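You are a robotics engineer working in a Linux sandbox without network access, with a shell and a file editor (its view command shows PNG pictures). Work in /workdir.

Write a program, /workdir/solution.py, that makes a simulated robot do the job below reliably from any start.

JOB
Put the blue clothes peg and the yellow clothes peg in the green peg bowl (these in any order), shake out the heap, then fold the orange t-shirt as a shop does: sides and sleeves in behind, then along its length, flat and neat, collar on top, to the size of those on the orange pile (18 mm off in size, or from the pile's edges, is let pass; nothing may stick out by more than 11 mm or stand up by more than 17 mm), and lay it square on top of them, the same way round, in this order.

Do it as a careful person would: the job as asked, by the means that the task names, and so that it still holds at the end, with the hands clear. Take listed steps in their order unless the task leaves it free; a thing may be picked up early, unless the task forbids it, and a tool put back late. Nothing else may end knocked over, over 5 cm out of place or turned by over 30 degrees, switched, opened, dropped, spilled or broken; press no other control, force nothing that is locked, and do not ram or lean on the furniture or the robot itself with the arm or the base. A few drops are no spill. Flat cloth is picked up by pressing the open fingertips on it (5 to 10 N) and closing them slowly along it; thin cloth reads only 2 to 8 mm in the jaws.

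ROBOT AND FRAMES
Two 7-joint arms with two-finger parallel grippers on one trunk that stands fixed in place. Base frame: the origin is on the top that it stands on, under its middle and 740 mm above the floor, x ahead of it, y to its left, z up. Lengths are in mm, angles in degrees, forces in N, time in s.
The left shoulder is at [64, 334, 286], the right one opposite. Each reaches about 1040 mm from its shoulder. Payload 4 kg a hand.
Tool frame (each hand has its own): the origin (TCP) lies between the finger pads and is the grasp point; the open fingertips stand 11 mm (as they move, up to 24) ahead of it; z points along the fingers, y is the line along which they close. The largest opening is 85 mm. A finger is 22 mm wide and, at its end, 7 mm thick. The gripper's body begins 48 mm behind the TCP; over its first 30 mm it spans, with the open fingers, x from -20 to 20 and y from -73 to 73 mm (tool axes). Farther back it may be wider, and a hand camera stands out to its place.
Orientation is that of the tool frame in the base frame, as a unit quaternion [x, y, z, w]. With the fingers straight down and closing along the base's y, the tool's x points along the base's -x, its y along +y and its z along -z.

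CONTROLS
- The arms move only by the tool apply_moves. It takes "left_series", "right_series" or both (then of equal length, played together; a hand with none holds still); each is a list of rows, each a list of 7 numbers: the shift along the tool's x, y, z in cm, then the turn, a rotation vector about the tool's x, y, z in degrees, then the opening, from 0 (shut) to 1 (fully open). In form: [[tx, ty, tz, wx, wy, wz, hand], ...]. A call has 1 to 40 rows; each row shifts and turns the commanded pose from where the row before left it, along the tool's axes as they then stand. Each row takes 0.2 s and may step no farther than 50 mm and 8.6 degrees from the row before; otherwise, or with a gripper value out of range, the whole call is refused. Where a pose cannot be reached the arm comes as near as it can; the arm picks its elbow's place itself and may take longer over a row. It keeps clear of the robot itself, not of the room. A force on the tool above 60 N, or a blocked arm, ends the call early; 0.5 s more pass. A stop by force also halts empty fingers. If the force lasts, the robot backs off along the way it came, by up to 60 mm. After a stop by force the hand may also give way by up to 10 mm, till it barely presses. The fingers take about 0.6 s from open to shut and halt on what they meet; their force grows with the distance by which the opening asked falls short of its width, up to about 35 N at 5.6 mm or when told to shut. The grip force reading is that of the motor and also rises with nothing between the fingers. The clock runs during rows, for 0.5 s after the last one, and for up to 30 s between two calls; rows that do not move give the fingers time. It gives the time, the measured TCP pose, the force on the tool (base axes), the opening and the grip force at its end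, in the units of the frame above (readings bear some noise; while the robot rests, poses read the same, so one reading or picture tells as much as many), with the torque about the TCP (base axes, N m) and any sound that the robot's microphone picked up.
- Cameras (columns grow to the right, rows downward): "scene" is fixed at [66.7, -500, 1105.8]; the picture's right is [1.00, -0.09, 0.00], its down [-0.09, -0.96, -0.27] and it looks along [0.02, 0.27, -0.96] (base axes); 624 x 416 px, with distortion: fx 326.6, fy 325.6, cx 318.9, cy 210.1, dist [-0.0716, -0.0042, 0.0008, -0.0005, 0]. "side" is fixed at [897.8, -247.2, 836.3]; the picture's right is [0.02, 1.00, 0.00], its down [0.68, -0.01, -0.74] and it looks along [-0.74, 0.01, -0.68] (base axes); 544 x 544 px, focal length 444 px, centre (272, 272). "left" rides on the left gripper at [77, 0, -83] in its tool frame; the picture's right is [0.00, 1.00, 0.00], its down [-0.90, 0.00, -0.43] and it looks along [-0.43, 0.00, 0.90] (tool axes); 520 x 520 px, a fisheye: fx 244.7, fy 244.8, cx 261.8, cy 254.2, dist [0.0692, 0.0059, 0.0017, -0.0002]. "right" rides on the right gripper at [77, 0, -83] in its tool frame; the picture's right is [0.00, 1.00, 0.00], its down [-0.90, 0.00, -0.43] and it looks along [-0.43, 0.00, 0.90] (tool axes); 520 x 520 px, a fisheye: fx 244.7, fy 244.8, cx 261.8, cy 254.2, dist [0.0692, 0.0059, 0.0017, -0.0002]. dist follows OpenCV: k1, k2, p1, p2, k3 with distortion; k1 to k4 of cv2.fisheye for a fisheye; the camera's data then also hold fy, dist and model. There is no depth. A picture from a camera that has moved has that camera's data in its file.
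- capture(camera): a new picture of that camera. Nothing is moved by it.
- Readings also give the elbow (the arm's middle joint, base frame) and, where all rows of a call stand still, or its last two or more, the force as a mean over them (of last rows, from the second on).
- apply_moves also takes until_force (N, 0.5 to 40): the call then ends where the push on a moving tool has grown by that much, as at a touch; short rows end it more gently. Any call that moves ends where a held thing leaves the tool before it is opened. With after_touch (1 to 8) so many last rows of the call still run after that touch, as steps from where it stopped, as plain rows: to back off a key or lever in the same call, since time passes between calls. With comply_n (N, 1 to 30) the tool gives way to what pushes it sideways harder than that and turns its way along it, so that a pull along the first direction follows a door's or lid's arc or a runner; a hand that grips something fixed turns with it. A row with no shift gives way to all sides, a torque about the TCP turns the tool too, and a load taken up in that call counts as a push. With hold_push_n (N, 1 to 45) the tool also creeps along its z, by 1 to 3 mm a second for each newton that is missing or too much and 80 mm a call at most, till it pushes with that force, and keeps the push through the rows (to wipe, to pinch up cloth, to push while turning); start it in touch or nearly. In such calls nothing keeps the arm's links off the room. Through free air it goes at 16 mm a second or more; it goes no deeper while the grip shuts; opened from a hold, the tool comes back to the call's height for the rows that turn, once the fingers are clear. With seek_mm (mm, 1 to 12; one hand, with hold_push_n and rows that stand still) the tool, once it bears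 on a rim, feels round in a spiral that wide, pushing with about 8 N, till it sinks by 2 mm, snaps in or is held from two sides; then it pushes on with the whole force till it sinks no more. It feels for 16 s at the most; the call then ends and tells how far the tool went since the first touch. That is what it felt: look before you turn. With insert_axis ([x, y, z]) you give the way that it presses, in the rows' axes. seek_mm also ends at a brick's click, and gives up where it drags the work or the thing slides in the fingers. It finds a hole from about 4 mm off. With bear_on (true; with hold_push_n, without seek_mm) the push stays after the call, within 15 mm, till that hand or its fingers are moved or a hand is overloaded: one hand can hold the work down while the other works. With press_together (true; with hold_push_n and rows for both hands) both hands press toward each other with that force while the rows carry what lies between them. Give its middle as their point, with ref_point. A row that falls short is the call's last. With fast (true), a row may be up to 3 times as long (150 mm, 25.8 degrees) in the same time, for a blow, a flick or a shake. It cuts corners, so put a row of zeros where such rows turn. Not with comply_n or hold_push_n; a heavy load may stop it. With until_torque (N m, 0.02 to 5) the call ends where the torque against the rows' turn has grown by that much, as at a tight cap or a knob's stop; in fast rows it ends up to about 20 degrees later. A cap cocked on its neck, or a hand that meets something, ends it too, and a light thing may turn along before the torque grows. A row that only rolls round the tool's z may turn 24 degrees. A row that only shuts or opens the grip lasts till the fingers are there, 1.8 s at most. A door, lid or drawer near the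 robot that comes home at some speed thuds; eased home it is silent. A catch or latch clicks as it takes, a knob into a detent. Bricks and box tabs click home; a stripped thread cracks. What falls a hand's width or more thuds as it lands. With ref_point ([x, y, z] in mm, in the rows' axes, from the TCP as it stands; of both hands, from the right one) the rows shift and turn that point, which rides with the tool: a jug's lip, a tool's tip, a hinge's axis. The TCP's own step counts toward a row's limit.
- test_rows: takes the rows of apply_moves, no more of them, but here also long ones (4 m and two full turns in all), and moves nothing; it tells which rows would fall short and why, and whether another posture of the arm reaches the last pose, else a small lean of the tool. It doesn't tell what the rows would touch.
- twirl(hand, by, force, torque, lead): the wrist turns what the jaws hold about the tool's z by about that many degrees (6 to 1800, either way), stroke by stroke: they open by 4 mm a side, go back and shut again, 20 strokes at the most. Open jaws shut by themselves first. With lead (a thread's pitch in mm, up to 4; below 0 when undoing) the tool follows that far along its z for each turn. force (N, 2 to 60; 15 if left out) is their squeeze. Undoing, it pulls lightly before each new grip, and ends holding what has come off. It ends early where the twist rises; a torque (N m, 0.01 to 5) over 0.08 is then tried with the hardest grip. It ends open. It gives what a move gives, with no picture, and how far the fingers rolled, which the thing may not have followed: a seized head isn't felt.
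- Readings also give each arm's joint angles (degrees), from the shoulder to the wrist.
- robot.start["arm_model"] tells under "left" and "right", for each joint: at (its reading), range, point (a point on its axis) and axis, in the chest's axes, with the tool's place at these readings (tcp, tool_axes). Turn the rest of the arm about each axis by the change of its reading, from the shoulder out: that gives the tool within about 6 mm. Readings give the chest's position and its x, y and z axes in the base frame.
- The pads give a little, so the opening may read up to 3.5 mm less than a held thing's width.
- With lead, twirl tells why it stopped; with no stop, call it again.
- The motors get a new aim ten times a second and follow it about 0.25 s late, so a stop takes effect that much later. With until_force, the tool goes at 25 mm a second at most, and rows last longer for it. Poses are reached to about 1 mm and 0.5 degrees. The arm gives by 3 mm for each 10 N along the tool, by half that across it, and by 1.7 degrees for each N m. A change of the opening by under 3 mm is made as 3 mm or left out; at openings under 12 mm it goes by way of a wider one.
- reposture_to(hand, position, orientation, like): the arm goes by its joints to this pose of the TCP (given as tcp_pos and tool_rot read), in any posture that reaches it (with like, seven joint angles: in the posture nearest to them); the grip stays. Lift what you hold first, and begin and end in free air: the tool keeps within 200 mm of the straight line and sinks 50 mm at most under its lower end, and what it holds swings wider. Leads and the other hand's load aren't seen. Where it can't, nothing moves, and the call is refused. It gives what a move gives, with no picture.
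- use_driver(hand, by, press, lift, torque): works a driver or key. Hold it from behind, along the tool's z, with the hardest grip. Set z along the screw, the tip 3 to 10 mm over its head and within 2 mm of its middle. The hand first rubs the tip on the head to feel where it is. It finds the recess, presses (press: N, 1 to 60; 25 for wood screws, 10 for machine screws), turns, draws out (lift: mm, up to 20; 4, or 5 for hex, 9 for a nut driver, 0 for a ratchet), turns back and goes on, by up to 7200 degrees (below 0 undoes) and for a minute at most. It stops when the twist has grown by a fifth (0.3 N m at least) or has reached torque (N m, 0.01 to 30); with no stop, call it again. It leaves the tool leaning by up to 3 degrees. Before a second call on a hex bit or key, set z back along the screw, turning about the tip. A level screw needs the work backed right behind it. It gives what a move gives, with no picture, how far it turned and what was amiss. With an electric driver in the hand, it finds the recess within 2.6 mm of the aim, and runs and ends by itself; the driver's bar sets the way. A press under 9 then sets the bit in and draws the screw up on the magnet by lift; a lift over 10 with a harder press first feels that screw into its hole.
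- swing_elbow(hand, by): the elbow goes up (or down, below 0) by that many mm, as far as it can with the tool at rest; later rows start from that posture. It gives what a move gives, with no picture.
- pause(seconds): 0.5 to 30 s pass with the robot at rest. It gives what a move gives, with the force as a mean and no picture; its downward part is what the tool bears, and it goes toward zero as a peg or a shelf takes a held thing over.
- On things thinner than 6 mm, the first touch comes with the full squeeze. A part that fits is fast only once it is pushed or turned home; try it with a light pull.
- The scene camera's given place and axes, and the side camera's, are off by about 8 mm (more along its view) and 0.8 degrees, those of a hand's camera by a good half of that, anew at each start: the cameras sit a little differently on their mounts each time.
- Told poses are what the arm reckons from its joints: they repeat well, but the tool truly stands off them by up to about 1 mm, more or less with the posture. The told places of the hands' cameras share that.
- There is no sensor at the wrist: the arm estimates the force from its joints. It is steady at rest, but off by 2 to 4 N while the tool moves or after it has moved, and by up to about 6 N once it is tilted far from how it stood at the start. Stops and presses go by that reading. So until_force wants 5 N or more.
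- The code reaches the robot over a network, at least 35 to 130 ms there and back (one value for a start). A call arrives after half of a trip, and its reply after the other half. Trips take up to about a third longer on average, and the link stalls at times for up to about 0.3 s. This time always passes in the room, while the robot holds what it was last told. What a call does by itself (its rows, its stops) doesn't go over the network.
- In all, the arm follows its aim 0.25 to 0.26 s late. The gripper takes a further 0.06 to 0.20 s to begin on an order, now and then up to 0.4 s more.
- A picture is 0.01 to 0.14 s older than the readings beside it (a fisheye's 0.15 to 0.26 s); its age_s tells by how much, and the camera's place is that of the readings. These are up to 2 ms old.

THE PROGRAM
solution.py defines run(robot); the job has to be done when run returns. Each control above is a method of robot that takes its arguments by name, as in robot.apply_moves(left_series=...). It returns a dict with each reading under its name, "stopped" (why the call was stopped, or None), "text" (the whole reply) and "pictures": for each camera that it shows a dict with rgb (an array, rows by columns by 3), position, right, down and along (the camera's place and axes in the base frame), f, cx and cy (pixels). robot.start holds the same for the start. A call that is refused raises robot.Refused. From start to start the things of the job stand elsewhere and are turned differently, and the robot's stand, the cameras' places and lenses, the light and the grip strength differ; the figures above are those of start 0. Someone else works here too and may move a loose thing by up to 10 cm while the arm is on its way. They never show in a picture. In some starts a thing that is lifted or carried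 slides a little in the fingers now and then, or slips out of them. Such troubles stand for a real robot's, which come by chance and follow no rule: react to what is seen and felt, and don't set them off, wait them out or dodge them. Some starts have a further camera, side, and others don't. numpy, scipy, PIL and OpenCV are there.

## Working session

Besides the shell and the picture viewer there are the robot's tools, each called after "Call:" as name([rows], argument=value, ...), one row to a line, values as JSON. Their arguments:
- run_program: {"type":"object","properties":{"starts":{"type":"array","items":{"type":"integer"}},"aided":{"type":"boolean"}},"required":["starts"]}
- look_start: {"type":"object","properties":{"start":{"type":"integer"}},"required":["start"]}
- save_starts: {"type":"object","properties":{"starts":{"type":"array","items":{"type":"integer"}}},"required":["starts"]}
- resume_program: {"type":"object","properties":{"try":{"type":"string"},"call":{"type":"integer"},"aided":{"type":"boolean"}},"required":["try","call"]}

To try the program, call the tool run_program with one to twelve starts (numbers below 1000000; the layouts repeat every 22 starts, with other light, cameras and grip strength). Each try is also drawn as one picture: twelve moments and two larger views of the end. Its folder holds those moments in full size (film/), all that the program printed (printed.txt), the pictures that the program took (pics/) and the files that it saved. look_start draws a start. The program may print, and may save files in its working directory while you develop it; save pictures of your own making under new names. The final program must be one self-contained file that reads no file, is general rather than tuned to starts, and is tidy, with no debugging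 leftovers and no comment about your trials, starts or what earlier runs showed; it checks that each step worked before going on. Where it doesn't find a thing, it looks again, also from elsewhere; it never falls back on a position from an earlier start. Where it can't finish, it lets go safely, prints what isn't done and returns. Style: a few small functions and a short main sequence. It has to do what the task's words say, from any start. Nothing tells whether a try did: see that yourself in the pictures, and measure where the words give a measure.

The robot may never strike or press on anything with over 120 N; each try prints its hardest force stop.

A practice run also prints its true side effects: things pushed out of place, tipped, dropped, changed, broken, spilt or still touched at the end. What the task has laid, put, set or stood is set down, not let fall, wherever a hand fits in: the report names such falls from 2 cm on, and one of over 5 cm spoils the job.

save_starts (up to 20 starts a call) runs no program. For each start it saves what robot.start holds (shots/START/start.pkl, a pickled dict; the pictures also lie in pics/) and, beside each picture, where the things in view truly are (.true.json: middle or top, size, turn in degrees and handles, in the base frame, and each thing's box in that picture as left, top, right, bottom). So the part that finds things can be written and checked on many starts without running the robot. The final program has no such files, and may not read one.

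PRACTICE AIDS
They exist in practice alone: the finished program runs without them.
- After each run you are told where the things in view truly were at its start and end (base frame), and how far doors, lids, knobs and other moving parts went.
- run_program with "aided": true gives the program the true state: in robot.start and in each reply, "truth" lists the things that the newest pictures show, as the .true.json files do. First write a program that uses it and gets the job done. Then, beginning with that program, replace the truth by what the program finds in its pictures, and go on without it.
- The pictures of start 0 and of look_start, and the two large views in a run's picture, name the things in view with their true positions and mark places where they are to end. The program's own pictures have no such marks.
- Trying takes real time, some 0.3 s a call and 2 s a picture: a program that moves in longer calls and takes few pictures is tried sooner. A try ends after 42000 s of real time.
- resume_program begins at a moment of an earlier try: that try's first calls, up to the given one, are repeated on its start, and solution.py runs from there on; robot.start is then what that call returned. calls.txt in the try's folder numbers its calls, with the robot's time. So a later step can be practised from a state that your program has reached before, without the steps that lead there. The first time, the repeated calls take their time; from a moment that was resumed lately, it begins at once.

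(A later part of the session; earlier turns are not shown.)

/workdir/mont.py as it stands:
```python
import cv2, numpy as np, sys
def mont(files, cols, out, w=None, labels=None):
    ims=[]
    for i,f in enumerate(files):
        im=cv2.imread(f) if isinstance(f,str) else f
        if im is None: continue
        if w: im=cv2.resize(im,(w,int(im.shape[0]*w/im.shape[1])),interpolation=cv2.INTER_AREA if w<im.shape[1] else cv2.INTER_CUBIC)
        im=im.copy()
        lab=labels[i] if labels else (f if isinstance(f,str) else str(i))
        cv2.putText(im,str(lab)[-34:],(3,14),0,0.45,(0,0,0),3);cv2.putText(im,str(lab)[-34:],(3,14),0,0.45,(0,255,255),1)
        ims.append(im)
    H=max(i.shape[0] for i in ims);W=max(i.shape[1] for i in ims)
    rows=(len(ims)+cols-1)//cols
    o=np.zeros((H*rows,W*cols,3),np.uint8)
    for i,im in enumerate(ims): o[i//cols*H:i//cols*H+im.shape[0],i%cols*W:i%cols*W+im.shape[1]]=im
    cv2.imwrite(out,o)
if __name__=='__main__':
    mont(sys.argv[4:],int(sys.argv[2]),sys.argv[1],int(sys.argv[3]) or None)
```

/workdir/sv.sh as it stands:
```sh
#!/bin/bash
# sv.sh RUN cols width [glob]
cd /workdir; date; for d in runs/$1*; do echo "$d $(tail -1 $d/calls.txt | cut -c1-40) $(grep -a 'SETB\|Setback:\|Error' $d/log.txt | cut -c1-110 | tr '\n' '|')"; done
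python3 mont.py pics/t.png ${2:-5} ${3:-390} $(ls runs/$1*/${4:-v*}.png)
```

Call:
run_program(starts=[0,1,2,3,4,5], aided=true)

```text
start 0: the program ran to its end; ended at 257 s after 143 calls; force stops 0; side effects: pile board was pushed out of place; class tee is still touched; picture: runs/040_start0/film.png
truly, at the start (base frame, mm): blue clothes peg middle [331.0, 47.0, 20.0], turned 81.0 degrees; green peg bowl middle [211.0, 41.0, 32.0], turned 93.0 degrees; yellow clothes peg middle [391.0, 51.0, 20.0], turned 105.0 degrees; orange t-shirt middle [16.0, -687.0, 35.0], its own corners (two of the hem, then the upper outer ends) [[95.0, -693.0, 2.0], [18.0, -711.0, 2.0], [0.0, -587.0, 1.0], [75.0, -760.0, 3.0]], the middle of its top edge [-77.0, -634.0, 2.0], 18% lying open; folded orange t-shirt middle [308.0, -146.0, 43.0], turned 94.0 degrees; folded orange t-shirt middle [302.0, -153.0, 22.0], turned 92.0 degrees; shirt board middle [298.0, -80.0, 6.0], turned 93.0 degrees
truly, at the end (base frame, mm): blue clothes peg middle [344.0, 503.0, 20.0], turned 80.0 degrees; green peg bowl middle [224.0, 500.0, 32.0], turned 92.0 degrees; yellow clothes peg middle [404.0, 504.0, 20.0], turned 104.0 degrees; orange t-shirt middle [383.0, -296.0, 371.0], its own corners (two of the hem, then the upper outer ends) [[126.0, -270.0, 473.0], [308.0, -342.0, 200.0], [525.0, -287.0, 472.0], [342.0, -361.0, 200.0]], the middle of its top edge [476.0, -273.0, 417.0], 23% lying open
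truly, parts that move: light switch rocker turns from -7 (shut) to 7 (open) degrees: 7 at the start, 7 to 7 on the way, 7 at the end

start 1: the program ran to its end; ended at 253 s after 144 calls; force stops 0; side effects: pile board was pushed out of place; class tee is still touched; picture: runs/040_start1/film.png
truly, at the start (base frame, mm): blue clothes peg middle [301.0, 111.0, 20.0], turned 87.0 degrees; green peg bowl middle [183.0, 93.0, 32.0], turned 99.0 degrees; yellow clothes peg middle [361.0, 120.0, 20.0], turned 111.0 degrees; orange t-shirt middle [154.0, -597.0, 35.0], its own corners (two of the hem, then the upper outer ends) [[229.0, -625.0, 2.0], [150.0, -621.0, 2.0], [166.0, -497.0, 1.0], [191.0, -684.0, 3.0]], the middle of its top edge [79.0, -521.0, 2.0], 18% lying open; folded orange t-shirt middle [296.0, -84.0, 43.0], turned 100.0 degrees; folded orange t-shirt middle [291.0, -92.0, 22.0], turned 97.0 degrees; shirt board middle [280.0, -19.0, 6.0], turned 99.0 degrees
truly, at the end (base frame, mm): blue clothes peg middle [361.0, 507.0, 20.0], turned 79.0 degrees; green peg bowl middle [241.0, 504.0, 32.0], turned 91.0 degrees; yellow clothes peg middle [421.0, 508.0, 20.0], turned 103.0 degrees; orange t-shirt middle [304.0, -294.0, 222.0], its own corners (two of the hem, then the upper outer ends) [[507.0, -288.0, 447.0], [146.0, -286.0, 474.0], [145.0, -266.0, 91.0], [475.0, -266.0, 60.0]], the middle of its top edge [278.0, -259.0, 3.0], 12% lying open

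start 2: the program ran to its end; ended at 243 s after 139 calls; force stops 0; side effects: pile board was pushed out of place; picture: runs/040_start2/film.png
truly, at the start (base frame, mm): blue clothes peg middle [363.0, 19.0, 20.0], turned 83.0 degrees; green peg bowl middle [260.0, 8.0, 32.0], turned -84.0 degrees; yellow clothes peg middle [423.0, 24.0, 20.0], turned 107.0 degrees; orange t-shirt middle [141.0, -650.0, 35.0], its own corners (two of the hem, then the upper outer ends) [[221.0, -653.0, 2.0], [145.0, -674.0, 2.0], [122.0, -551.0, 1.0], [203.0, -721.0, 3.0]], the middle of its top edge [47.0, -601.0, 2.0], 18% lying open; folded orange t-shirt middle [344.0, -175.0, 43.0], turned 96.0 degrees; folded orange t-shirt middle [340.0, -182.0, 22.0], turned 93.0 degrees; shirt board middle [333.0, -109.0, 6.0], turned 95.0 degrees
truly, at the end (base frame, mm): blue clothes peg middle [361.0, 505.0, 20.0], turned 81.0 degrees; green peg bowl middle [258.0, 495.0, 32.0], turned -85.0 degrees; yellow clothes peg middle [420.0, 508.0, 20.0], turned 105.0 degrees; orange t-shirt middle [305.0, -45.0, 8.0], its own corners (two of the hem, then the upper outer ends) [[285.0, -229.0, 2.0], [440.0, -162.0, 3.0], [463.0, 174.0, 10.0], [235.0, -52.0, 1.0]], the middle of its top edge [203.0, 148.0, 5.0], 69% lying open; folded orange t-shirt middle [337.0, 311.0, 43.0], turned 95.0 degrees; folded orange t-shirt middle [332.0, 304.0, 22.0], turned 92.0 degrees
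truly, parts that move: light switch rocker turns from -7 (shut) to 7 (open) degrees: 7 at the start, 7 to 7 on the way, 7 at the end

start 3: the program ran to its end; ended at 270 s after 156 calls; force stops 0; side effects: pile board was pushed out of place; picture: runs/040_start3/film.png
truly, at the start (base frame, mm): blue clothes peg middle [390.0, 4.0, 20.0], turned 75.0 degrees; green peg bowl middle [271.0, 10.0, 32.0], turned 87.0 degrees; yellow clothes peg middle [469.0, 14.0, 20.0], turned 67.0 degrees; orange t-shirt middle [88.0, -721.0, 35.0], its own corners (two of the hem, then the upper outer ends) [[162.0, -751.0, 2.0], [83.0, -745.0, 2.0], [103.0, -621.0, 1.0], [122.0, -809.0, 3.0]], the middle of its top edge [15.0, -643.0, 2.0], 18% lying open; folded orange t-shirt middle [346.0, -186.0, 43.0], turned 88.0 degrees; shirt board middle [344.0, -119.0, 6.0], turned 87.0 degrees; folded orange t-shirt middle [340.0, -192.0, 22.0], turned 86.0 degrees
truly, at the end (base frame, mm): blue clothes peg middle [392.0, 503.0, 20.0], turned 76.0 degrees; green peg bowl middle [273.0, 507.0, 32.0], turned 88.0 degrees; yellow clothes peg middle [471.0, 514.0, 20.0], turned 68.0 degrees; orange t-shirt middle [340.0, -71.0, 6.0], its own corners (two of the hem, then the upper outer ends) [[522.0, 177.0, 12.0], [178.0, 174.0, 4.0], [159.0, -193.0, 8.0], [515.0, -169.0, 1.0]], the middle of its top edge [332.0, -268.0, 3.0], 89% lying open; folded orange t-shirt middle [351.0, 313.0, 43.0], turned 89.0 degrees; folded orange t-shirt middle [345.0, 306.0, 22.0], turned 87.0 degrees

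start 4: the program ran to its end; ended at 281 s after 154 calls; force stops 0; side effects: pile board was pushed out of place; picture: runs/040_start4/film.png
truly, at the start (base frame, mm): blue clothes peg middle [375.0, 100.0, 20.0], turned 78.0 degrees; green peg bowl middle [255.0, 100.0, 32.0], turned 90.0 degrees; yellow clothes peg middle [438.0, 124.0, 20.0], turned -43.0 degrees; orange t-shirt middle [84.0, -629.0, 35.0], its own corners (two of the hem, then the upper outer ends) [[162.0, -648.0, 2.0], [83.0, -653.0, 2.0], [85.0, -528.0, 1.0], [130.0, -711.0, 3.0]], the middle of its top edge [1.0, -562.0, 2.0], 18% lying open; folded orange t-shirt middle [340.0, -92.0, 43.0], turned 91.0 degrees; folded orange t-shirt middle [335.0, -98.0, 22.0], turned 89.0 degrees; shirt board middle [335.0, -25.0, 6.0], turned 90.0 degrees
truly, at the end (base frame, mm): blue clothes peg middle [376.0, 505.0, 20.0], turned 78.0 degrees; green peg bowl middle [256.0, 505.0, 32.0], turned 90.0 degrees; yellow clothes peg middle [439.0, 528.0, 20.0], turned -43.0 degrees; orange t-shirt middle [335.0, -74.0, 5.0], its own corners (two of the hem, then the upper outer ends) [[521.0, 170.0, 2.0], [177.0, 171.0, 8.0], [154.0, -199.0, 1.0], [521.0, -185.0, 1.0]], the middle of its top edge [329.0, -293.0, 2.0], 92% lying open; folded orange t-shirt middle [340.0, 313.0, 43.0], turned 91.0 degrees; folded orange t-shirt middle [335.0, 306.0, 22.0], turned 88.0 degrees

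start 5: the program ran to its end; ended at 258 s after 144 calls; force stops 0; side effects: pile board was pushed out of place; class tee is still touched; picture: runs/040_start5/film.png
truly, at the start (base frame, mm): blue clothes peg middle [330.0, -58.0, 20.0], turned 93.0 degrees; green peg bowl middle [218.0, -47.0, 32.0], turned 88.0 degrees; yellow clothes peg middle [398.0, -53.0, 20.0], turned 100.0 degrees; orange t-shirt middle [47.0, -755.0, 35.0], its own corners (two of the hem, then the upper outer ends) [[121.0, -786.0, 2.0], [42.0, -778.0, 2.0], [64.0, -655.0, 1.0], [81.0, -843.0, 3.0]], the middle of its top edge [-24.0, -676.0, 2.0], 18% lying open; folded orange t-shirt middle [297.0, -242.0, 43.0], turned 89.0 degrees; shirt board middle [294.0, -175.0, 6.0], turned 88.0 degrees; folded orange t-shirt middle [291.0, -248.0, 22.0], turned 87.0 degrees
truly, at the end (base frame, mm): blue clothes peg middle [358.0, 494.0, 20.0], turned 93.0 degrees; green peg bowl middle [246.0, 506.0, 32.0], turned 88.0 degrees; yellow clothes peg middle [426.0, 499.0, 20.0], turned 100.0 degrees; orange t-shirt middle [314.0, -293.0, 227.0], its own corners (two of the hem, then the upper outer ends) [[517.0, -290.0, 441.0], [145.0, -287.0, 468.0], [123.0, -266.0, 88.0], [501.0, -283.0, 76.0]], the middle of its top edge [294.0, -273.0, 7.0], 10% lying open
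```

```bash
cd /workdir; ./sv.sh 040 5 390
```

```text
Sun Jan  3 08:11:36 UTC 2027
runs/040_start0 143 257.1 s apply_moves <run_path>.Setback: a move fell short|
runs/040_start1 144 253.2 s apply_moves <run_path>.Setback: a move fell short|
runs/040_start2 139 243.2 s capture 
runs/040_start3 156 270.2 s capture 
runs/040_start4 154 281.1 s capture 
runs/040_start5 144 258.5 s apply_moves <run_path>.Setback: a move fell short|
```

View /workdir/pics/t.png

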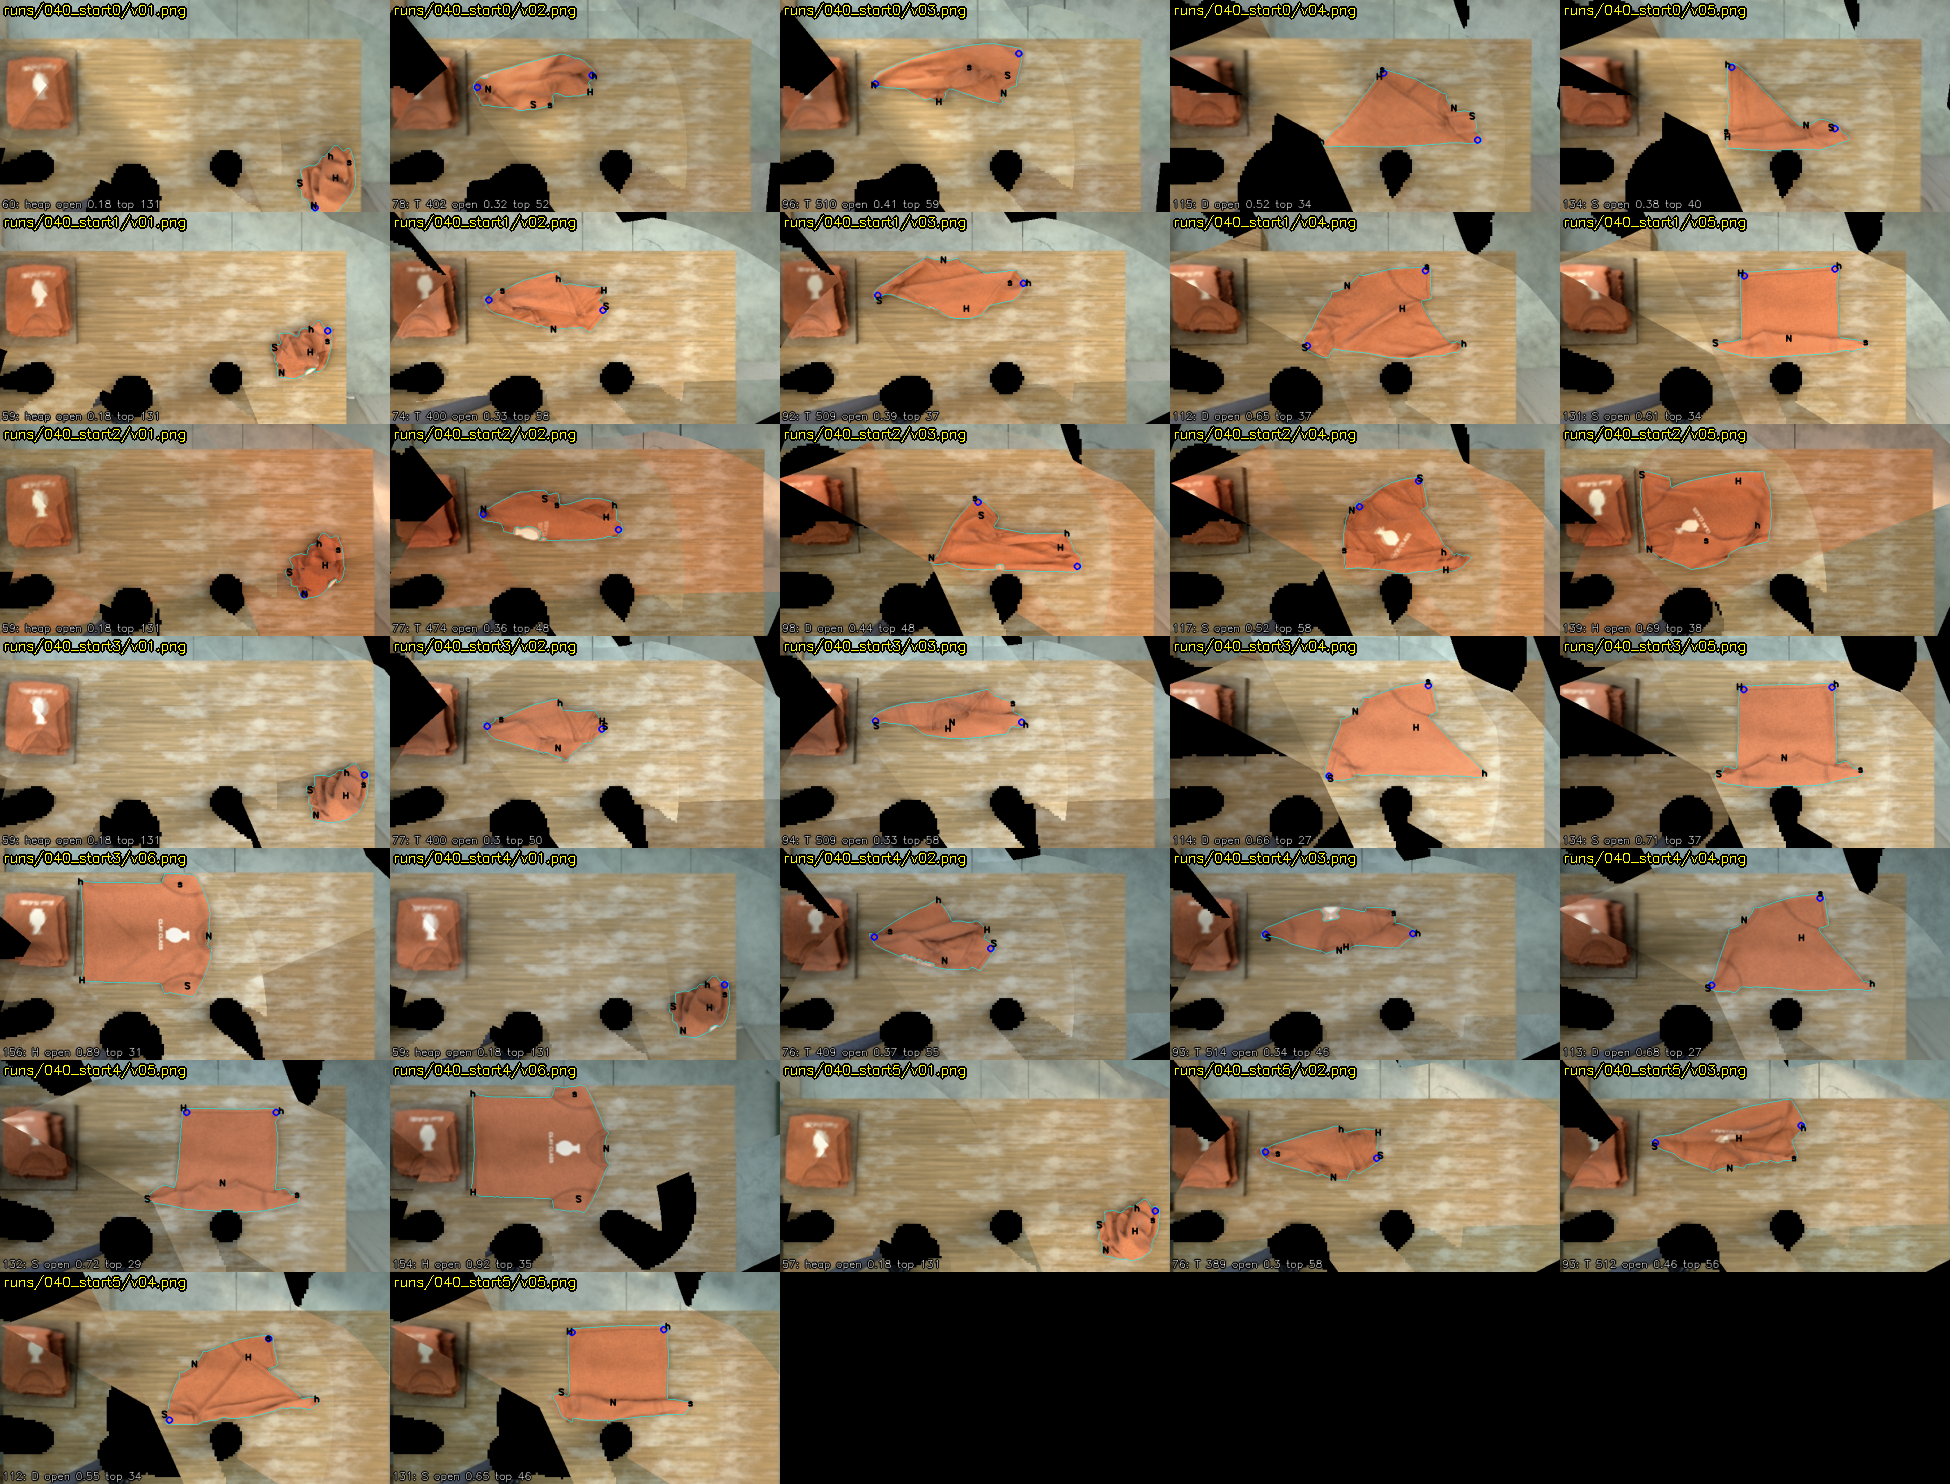

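```bash
cd /workdir && wc -l src/* dev/* && cat src/a_motion.py src/b_rig.py
```

```text
  157 src/a_motion.py
  181 src/b_rig.py
  135 src/c_eyes.py
  168 src/d_find.py
   87 src/e_pegs.py
  109 src/f_cloth.py
   15 dev/e1.py
   17 dev/e10.py
   22 dev/e11.py
    8 dev/e12.py
   10 dev/e13.py
   15 dev/e14.py
   24 dev/e15.py
   14 dev/e2.py
   15 dev/e3.py
   15 dev/e4.py
   26 dev/e5.py
   17 dev/e6.py
    7 dev/e7.py
   12 dev/e8.py
   12 dev/e9.py
   28 dev/kin.py
   50 dev/lib0.py
    9 dev/model.py
   44 dev/spy.py
   44 dev/util.py
 1241 total
from collections import namedtuple

import cv2
import numpy as np
from scipy import ndimage, optimize
from scipy.spatial.transform import Rotation

HANDS = ("left", "right")
OTHER = {"left": "right", "right": "left"}
SIDE = {"left": 1, "right": -1}
UP = np.array([0.0, 0.0, 1.0])
JAWS = 85.0
CAMERA = 77.0
WRIST = 310.0


class Setback(Exception):
    """A step did not work out."""


# ---------------------------------------------------------------- geometry

def vec(*parts):
    return np.array(parts, float)


def unit(v):
    return np.asarray(v, float) / np.linalg.norm(v)


def at(point, z):
    return vec(point[0], point[1], z)


def heading(v):
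    return np.degrees(np.arctan2(v[1], v[0]))


def toward(angle):
    return vec(np.cos(np.radians(angle)), np.sin(np.radians(angle)), 0)


def turn(axis, angle):
    return Rotation.from_rotvec(unit(axis) * np.radians(angle)).as_matrix()


def aim(azimuth, elevation, roll=0.0):
    """Tool axes with the fingers pointing this way; without roll the camera is on top."""
    level = np.column_stack([UP, vec(0, -1, 0), vec(1, 0, 0)])
    return turn(UP, azimuth) @ turn(vec(0, -1, 0), elevation) @ level @ turn(UP, roll)


def tip_reach(opening):
    """How far the fingertips stand ahead of the TCP."""
    return np.interp(opening, [0, 25, 38, 51, 68, 85], [24.4, 24.1, 23.1, 21.2, 17.4, 11.4])


# ---------------------------------------------------------------- arms

Step = namedtuple("Step", "pos rot opening rows", defaults=(None, None, None, 1))


def touching(point, height, rot, opening=0.0, rows=1):
    """The step that brings the fingertips over a point."""
    return Step(at(point, height) - rot[:, 2] * tip_reach(opening), rot, opening, rows)


def filled(way, start):
    """The way with all that its steps leave out taken from the step before."""
    steps = [start]
    for step in way:
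        steps.append(Step(*[old if new is None else new for old, new in zip(steps[-1], step)]))
    return steps[1:]


def sampled(way, parts=8):
    """Positions and axes at even parts of each leg of a way."""
    share = np.arange(1, parts + 1)[:, None] / parts
    pos, rot = [way[0].pos[None]], [way[0].rot[None]]
    for a, b in zip(way, way[1:]):
        pos.append(a.pos + share * (b.pos - a.pos))
        rot.append(a.rot @ Rotation.from_rotvec(share * Rotation.from_matrix(a.rot.T @ b.rot).as_rotvec()).as_matrix())
    return np.concatenate(pos), np.concatenate(rot)


class Chain:
    """Kinematics of one arm, for many postures at once."""

    HAND_BALLS = np.array([[0, 0, -240], [0, 0, -170], [0, 0, -110], [0, 40, -65], [0, -40, -65],
                           [77, 0, -88], [55, 25, -165], [55, -25, -165]], float)
    RADII = np.array([48, 48, 48, 48, 44, 42, 42, 42, 42, 44, 42, 24, 24, 24, 24, 24], float)

    def __init__(self, model, chest):
        self.rest = np.radians(model["at"])
        self.low, self.high = np.radians(model["range"]).T
        self.points = np.array(model["point"]) + chest
        self.axes = np.array([unit(a) for a in model["axis"]])
        self.tcp = np.array(model["tcp"]) + chest
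        self.tool = Rotation.from_matrix(np.array(model["tool_axes"]).T).as_matrix()
        self.cross = np.array([np.cross(np.eye(3), a) for a in self.axes])
        self.foot = at(self.points[0], 0)

    def place(self, q):
        """TCP, tool axes, joint points and joint axes."""
        change = (q - self.rest)[..., None, None]
        turns = np.eye(3) + np.sin(change) * self.cross + (1 - np.cos(change)) * (self.cross @ self.cross)
        rot, shift = np.eye(3)[None], np.zeros((len(q), 3))
        points, axes = np.empty((2, len(q), 7, 3))
        for i in range(7):
            points[:, i], axes[:, i] = rot @ self.points[i] + shift, rot @ self.axes[i]
            rot = rot @ turns[:, i]
            shift = points[:, i] - rot @ self.points[i]
        return rot @ self.tcp + shift, rot @ self.tool, points, axes

    def solve(self, q, pos, rot, rounds):
        """Least joint motion to a pose, as the arm itself does it, and what is left over in mm."""
        for _ in range(rounds):
            tcp, tool, points, axes = self.place(q)
            miss = np.hstack([(pos - tcp) / 300, Rotation.from_matrix(rot @ tool.swapaxes(1, 2)).as_rotvec()])
            jac = np.concatenate([np.cross(axes, tcp[:, None] - points) / 300, axes], 2)
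            step = (jac @ np.linalg.solve(jac.swapaxes(1, 2) @ jac + 5e-4 * np.eye(6), miss[..., None]))[..., 0]
            step /= np.maximum(1, 2 * np.abs(step).max(1, keepdims=True))
            q = np.clip(q + step, self.low, self.high)
        return q, 300 * np.linalg.norm(miss, axis=1)

    def balls(self, q):
        """Middles of the balls that cover the arm."""
        tcp, tool, points, _ = self.place(q)
        share = np.arange(1, 5)[:, None] / 4
        links = [points[:, a, None] + share * (points[:, b, None] - points[:, a, None]) for a, b in ((1, 3), (3, 5))]
        return np.concatenate(links + [tcp[:, None] + self.HAND_BALLS @ tool.swapaxes(1, 2)], 1)

    def strain(self, tip, fingers):
        """How far the arm is from ease with the fingertips here, for each of these directions of the fingers."""
        wrist = tip - fingers * (WRIST + 20) - self.points[1]
        span, out = np.linalg.norm(wrist, axis=1), np.linalg.norm(wrist[:, :2], axis=1)
        upper, fore = np.linalg.norm(self.points[[3, 5]] - self.points[[1, 3]], axis=1)
        slope = np.arctan2(wrist[:, 2], out) - np.arccos(np.clip((span ** 2 + fore ** 2 - upper ** 2) / (2 * span * fore), -1, 1))
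        forearm = np.c_[wrist[:, :2] * (np.cos(slope) / out)[:, None], np.sin(slope)]
        bend = np.degrees(np.arccos((forearm * fingers).sum(1).clip(-1, 1)))
        return (span - span.clip(275, 695)) ** 2 + np.minimum(out - 220, 0) ** 2 + (3 * np.maximum(bend - 98, 0)) ** 2

    def eased(self, step):
        """The step with the tool leant about its tip as far as the arm needs it; low down the jaws stay level."""
        tip = step.pos + step.rot[:, 2] * tip_reach(step.opening)
        leans = np.arange(-30, 31)[:, None] * step.rot[:, 1] if tip[2] < 80 else np.mgrid[-60:61:4, -60:61:4, :1].reshape(3, -1).T
        turns = Rotation.from_rotvec(np.radians(leans))
        lean = turns[np.argmin((leans ** 2).sum(1) / 4 + self.strain(tip, turns.apply(step.rot[:, 2])))].as_matrix()
        return step._replace(pos=tip + lean @ (step.pos - tip), rot=lean @ step.rot)

    def postures(self, pos, rot):
        """Postures with the elbow up that reach a pose."""
        bearing = np.radians(heading(pos - WRIST * rot[:, 2] - self.foot)) * self.axes[0, 2]
        seeds = [[bearing + swing, 0.6, swing * 1.2, 1.6, twist, bend, roll]
                 for swing in (-0.7, -0.35, 0, 0.35, 0.7) for twist, bend in ((0, 0.9), (0, -0.9)) for roll in (-2, 0, 2)]
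        q, miss = self.solve(np.array(seeds), pos, rot, 16)
        return q[miss < 1]


Plan = namedtuple("Plan", "merit room way posture track")


class Rig:
    """Both arms: readings, planning of postures and moves."""

    def __init__(self, robot):
        self.robot, self.state = robot, robot.start
        chest = vec(*robot.start["chest position"])
        self.chain = {h: Chain(robot.start["arm_model"][h], chest) for h in HANDS}
        self.asked = {h: self.opening(h) for h in HANDS}
        self.posts = {"mast": (vec(0, 0), 25, 2000), "mast foot": (vec(30, 0), 45, 110)}
        self.walls = []

    def pos(self, hand):
        return vec(*self.state[hand + "_tcp_pos"])

    def rot(self, hand):
        return Rotation.from_quat(self.state[hand + "_tool_rot"]).as_matrix()

    def opening(self, hand):
        return self.state[hand + "_opening"]

    def force(self, hand):
        return vec(*self.state[hand + "_contact_force"])

    def joints(self, hand):
        return np.radians([self.state[hand + "_joint angles"]])

    def here(self, hand):
        return Step(self.pos(hand), self.rot(hand), self.asked[hand])

    def tip(self, hand):
        return self.pos(hand) + self.rot(hand)[:, 2] * tip_reach(self.opening(hand))

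    def wait(self, seconds):
        self.state = self.robot.pause(seconds=seconds)

    def move(self, ways, pace=48.0, **options):
        """Plays the hands' ways together, leg by leg, at `pace` mm a row at most."""
        count = max(len(way) for way in ways.values())
        ways = {h: filled([Step()] + way + [Step()] * (count - len(way)), self.here(h)) for h, way in ways.items()}
        series = {h: [] for h in ways}
        for i in range(count):
            legs = {h: (w[i], w[i + 1], Rotation.from_matrix(w[i].rot.T @ w[i + 1].rot).as_rotvec()) for h, w in ways.items()}
            rows = int(np.ceil(max(max(np.linalg.norm(b.pos - a.pos) / pace, b.rows,
                                       np.degrees(np.linalg.norm(spin)) / max(8.4, pace / 5.9)) for a, b, spin in legs.values())))
            for h, (a, b, spin) in legs.items():
                for k in range(rows):
                    axes = a.rot @ Rotation.from_rotvec(spin * k / rows).as_matrix()
                    opening = np.clip((a.opening + (b.opening - a.opening) * (k + 1) / rows) / JAWS, 0, 1)
                    series[h].append(np.r_[(b.pos - a.pos) @ axes / rows / 10, np.degrees(spin) / rows, opening].tolist())
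        for first in range(0, len(series[h]), 40):
            part = {h: rows[first:first + 40] for h, rows in series.items()}
            fast = {"fast": True} if pace > 50 else {}
            self.state = self.robot.apply_moves(**{h + "_series": rows for h, rows in part.items()}, **options, **fast)
            self.asked.update({h: rows[-1][6] * JAWS for h, rows in part.items()})
            if self.state["stopped"]:
                return False
        return all(np.linalg.norm(self.pos(h) - way[-1].pos) < 15 for h, way in ways.items())

    def go(self, ways, pace=48.0):
        if not self.move(ways, pace):
            raise Setback(self.state["stopped"] or "a move fell short")

    def room(self, hand, q, others):
        """How well postures keep off joint limits and obstacles: below 0 they do not, 1 is ample."""
        chain = self.chain[hand]
        balls = chain.balls(q)
        gaps = [balls[..., 2] + 12]
        for centre, radius, height in [*self.posts.values(), (self.chain[OTHER[hand]].foot[:2], 55, 335)]:
            gaps.append(np.hypot(np.maximum(np.linalg.norm(balls[..., :2] - centre, axis=2) - radius, 0),
                                 np.maximum(balls[..., 2] - height, 0)))
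        own = np.hypot(np.linalg.norm(balls[..., :2] - chain.foot[:2], axis=2), np.maximum(balls[..., 2] - 286, 0)) - 52
        gaps.append(np.where(np.arange(len(Chain.RADII)) > 5, own, 999))
        gaps += [(balls - point) @ normal for point, normal in self.walls]
        if others is not None:
            gaps.append((np.linalg.norm(balls[:, :, None] - others, axis=3) - Chain.RADII).min(2))
        clear = (np.min(gaps, 0) - Chain.RADII).min(1)
        slack = np.degrees(np.minimum(q - chain.low, chain.high - q)) / vec(25, 15, 25, 8, 25, 12, 20)
        return np.minimum((clear - 10) / 40, slack.min(1) - 0.1), balls

    def trace(self, hand, q, ways, others=None):
        """Follows one way for each posture: the least room on it, the last postures and the balls all along."""
        cache = {id(way): way for way in ways}
        cache = {key: sampled(way) for key, way in cache.items()}
        pos, rot = (np.stack([cache[id(way)][k] for way in ways], 1) for k in (0, 1))
        least, track = np.ones(len(q)), []
        for k in range(len(pos)):
            q, miss = self.chain[hand].solve(q, pos[k], rot[k], 3)
            room, balls = self.room(hand, q, None if others is None else others[min(k, len(others) - 1)])
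            least = np.minimum(least, np.where(miss > 6, -miss / 20, room))
            track.append(balls)
        return least, q, np.stack(track, 1)

    def standing(self, hand):
        return self.chain[hand].balls(self.joints(hand))

    def body(self, camera):
        """Balls (x, y, z, radius) that cover what this camera may see of the robot."""
        balls = [vec(0, 0, 50, 85)]
        for hand in HANDS:
            balls += [vec(*self.chain[hand].foot[:2], z, 58) for z in range(20, 320, 55)]
            if hand != camera:
                balls += [*np.c_[self.standing(hand)[0], 1.6 * Chain.RADII], vec(*self.pos(hand), 35 + self.opening(hand) / 2)]
        return np.array(balls)

    def plan(self, hand, ways, others=None):
        """The best of several ways (earlier ones are preferred) and the posture to begin it in."""
        ways = [[self.chain[hand].eased(step) for step in filled(way, self.here(hand))] for way in ways]
        starts = [self.chain[hand].postures(way[0].pos, way[0].rot) for way in ways]
        which = np.concatenate([np.full(len(q), i) for i, q in enumerate(starts)]).astype(int)
        if not len(which):
            return Plan(-99, -99, ways[0], None, None)
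        starts = np.concatenate(starts)
        room, ends, track = self.trace(hand, starts, [ways[i] for i in which], others)
        awkward = (np.abs(starts[:, 2]) + np.abs(ends[:, 2])) / 8 + np.abs(starts - self.joints(hand)).max(1) / 12
        merit = room + 2 * np.minimum(room, 0.25) - awkward - 0.4 * which / len(ways)
        best = merit.argmax()
        return Plan(merit[best], room[best], ways[which[best]], starts[best], track[best])

    def enter(self, hand, plan):
        """Brings the hand to the first pose of a plan: straight if that leaves it room, else by its joints."""
        first = plan.way[0]
        room, q, _ = self.trace(hand, self.joints(hand), [[self.here(hand), first]], self.standing(OTHER[hand]))
        rest = self.trace(hand, q, [plan.way])[0]
        if min(room[0], rest[0]) < min(plan.room, 0.6) - 0.1 or np.abs(q - plan.posture)[0, :3].max() > 0.6:
            try:
                self.state = self.robot.reposture_to(hand=hand, position=first.pos.tolist(), like=np.degrees(plan.posture).tolist(),
                                                     orientation=Rotation.from_matrix(first.rot).as_quat().tolist())
            except self.robot.Refused:
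                if room[0] < -0.1:
                    raise Setback(f"the {hand} arm finds no way")
        self.go({hand: [first]})

    def begin(self, plans):
        """Goes to the beginnings of these plans and returns the rest of their ways."""
        if min(plan.room for plan in plans.values()) < -0.25:
            raise Setback("a place is out of reach")
        free = {h: self.room(h, plan.posture[None], self.standing(OTHER[h]))[0][0] for h, plan in plans.items()}
        order = sorted(plans, key=free.get, reverse=True)
        if len(plans) > 1 and free[order[0]] < min(0.3, plans[order[0]].room - 0.05):
            self.stand_aside(order[1])
        for hand in order:
            self.enter(hand, plans[hand])
        return {hand: plan.way[1:] for hand, plan in plans.items()}

    def aside(self, hand):
        """A plan that takes this hand out of the other's way."""
        return self.plan(hand, [[Step(at(self.chain[hand].foot + 320 * toward(15 * SIDE[hand]), 400), aim(15 * SIDE[hand], -90))]])

    def stand_aside(self, hand):
        self.enter(hand, self.aside(hand))

    def one(self, ways, hands=HANDS):
        """Begins the best of these ways with the hand that suits it; returns that hand and the rest of the way."""
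        plans = {h: self.plan(h, ways, self.aside(OTHER[h]).track) for h in hands}
        hand = max(plans, key=lambda h: plans[h].merit)
        plan = plans[hand]
        if self.trace(hand, plan.posture[None], [plan.way], self.standing(OTHER[hand]))[0][0] < plan.room - 0.01:
            self.stand_aside(OTHER[hand])
        return hand, self.begin({hand: plan})[hand]

    def pair(self, choices):
        """Plans for both hands, to be played together, from the ways that each has to choose from."""
        left = self.plan("left", choices["left"])
        return {"left": left, "right": self.plan("right", choices["right"], left.track)}

    def both(self, options):
        """Begins the first of these pairs of choices that leaves ample room, else the best one."""
        best = None
        for rank, choices in enumerate(options):
            plans = self.pair(choices)
            merit = min(plan.merit for plan in plans.values()) - 0.03 * rank
            if best is None or merit > best[0]:
                best = merit, plans
            if merit > 0.7:
                break
        return self.begin(best[1])
```

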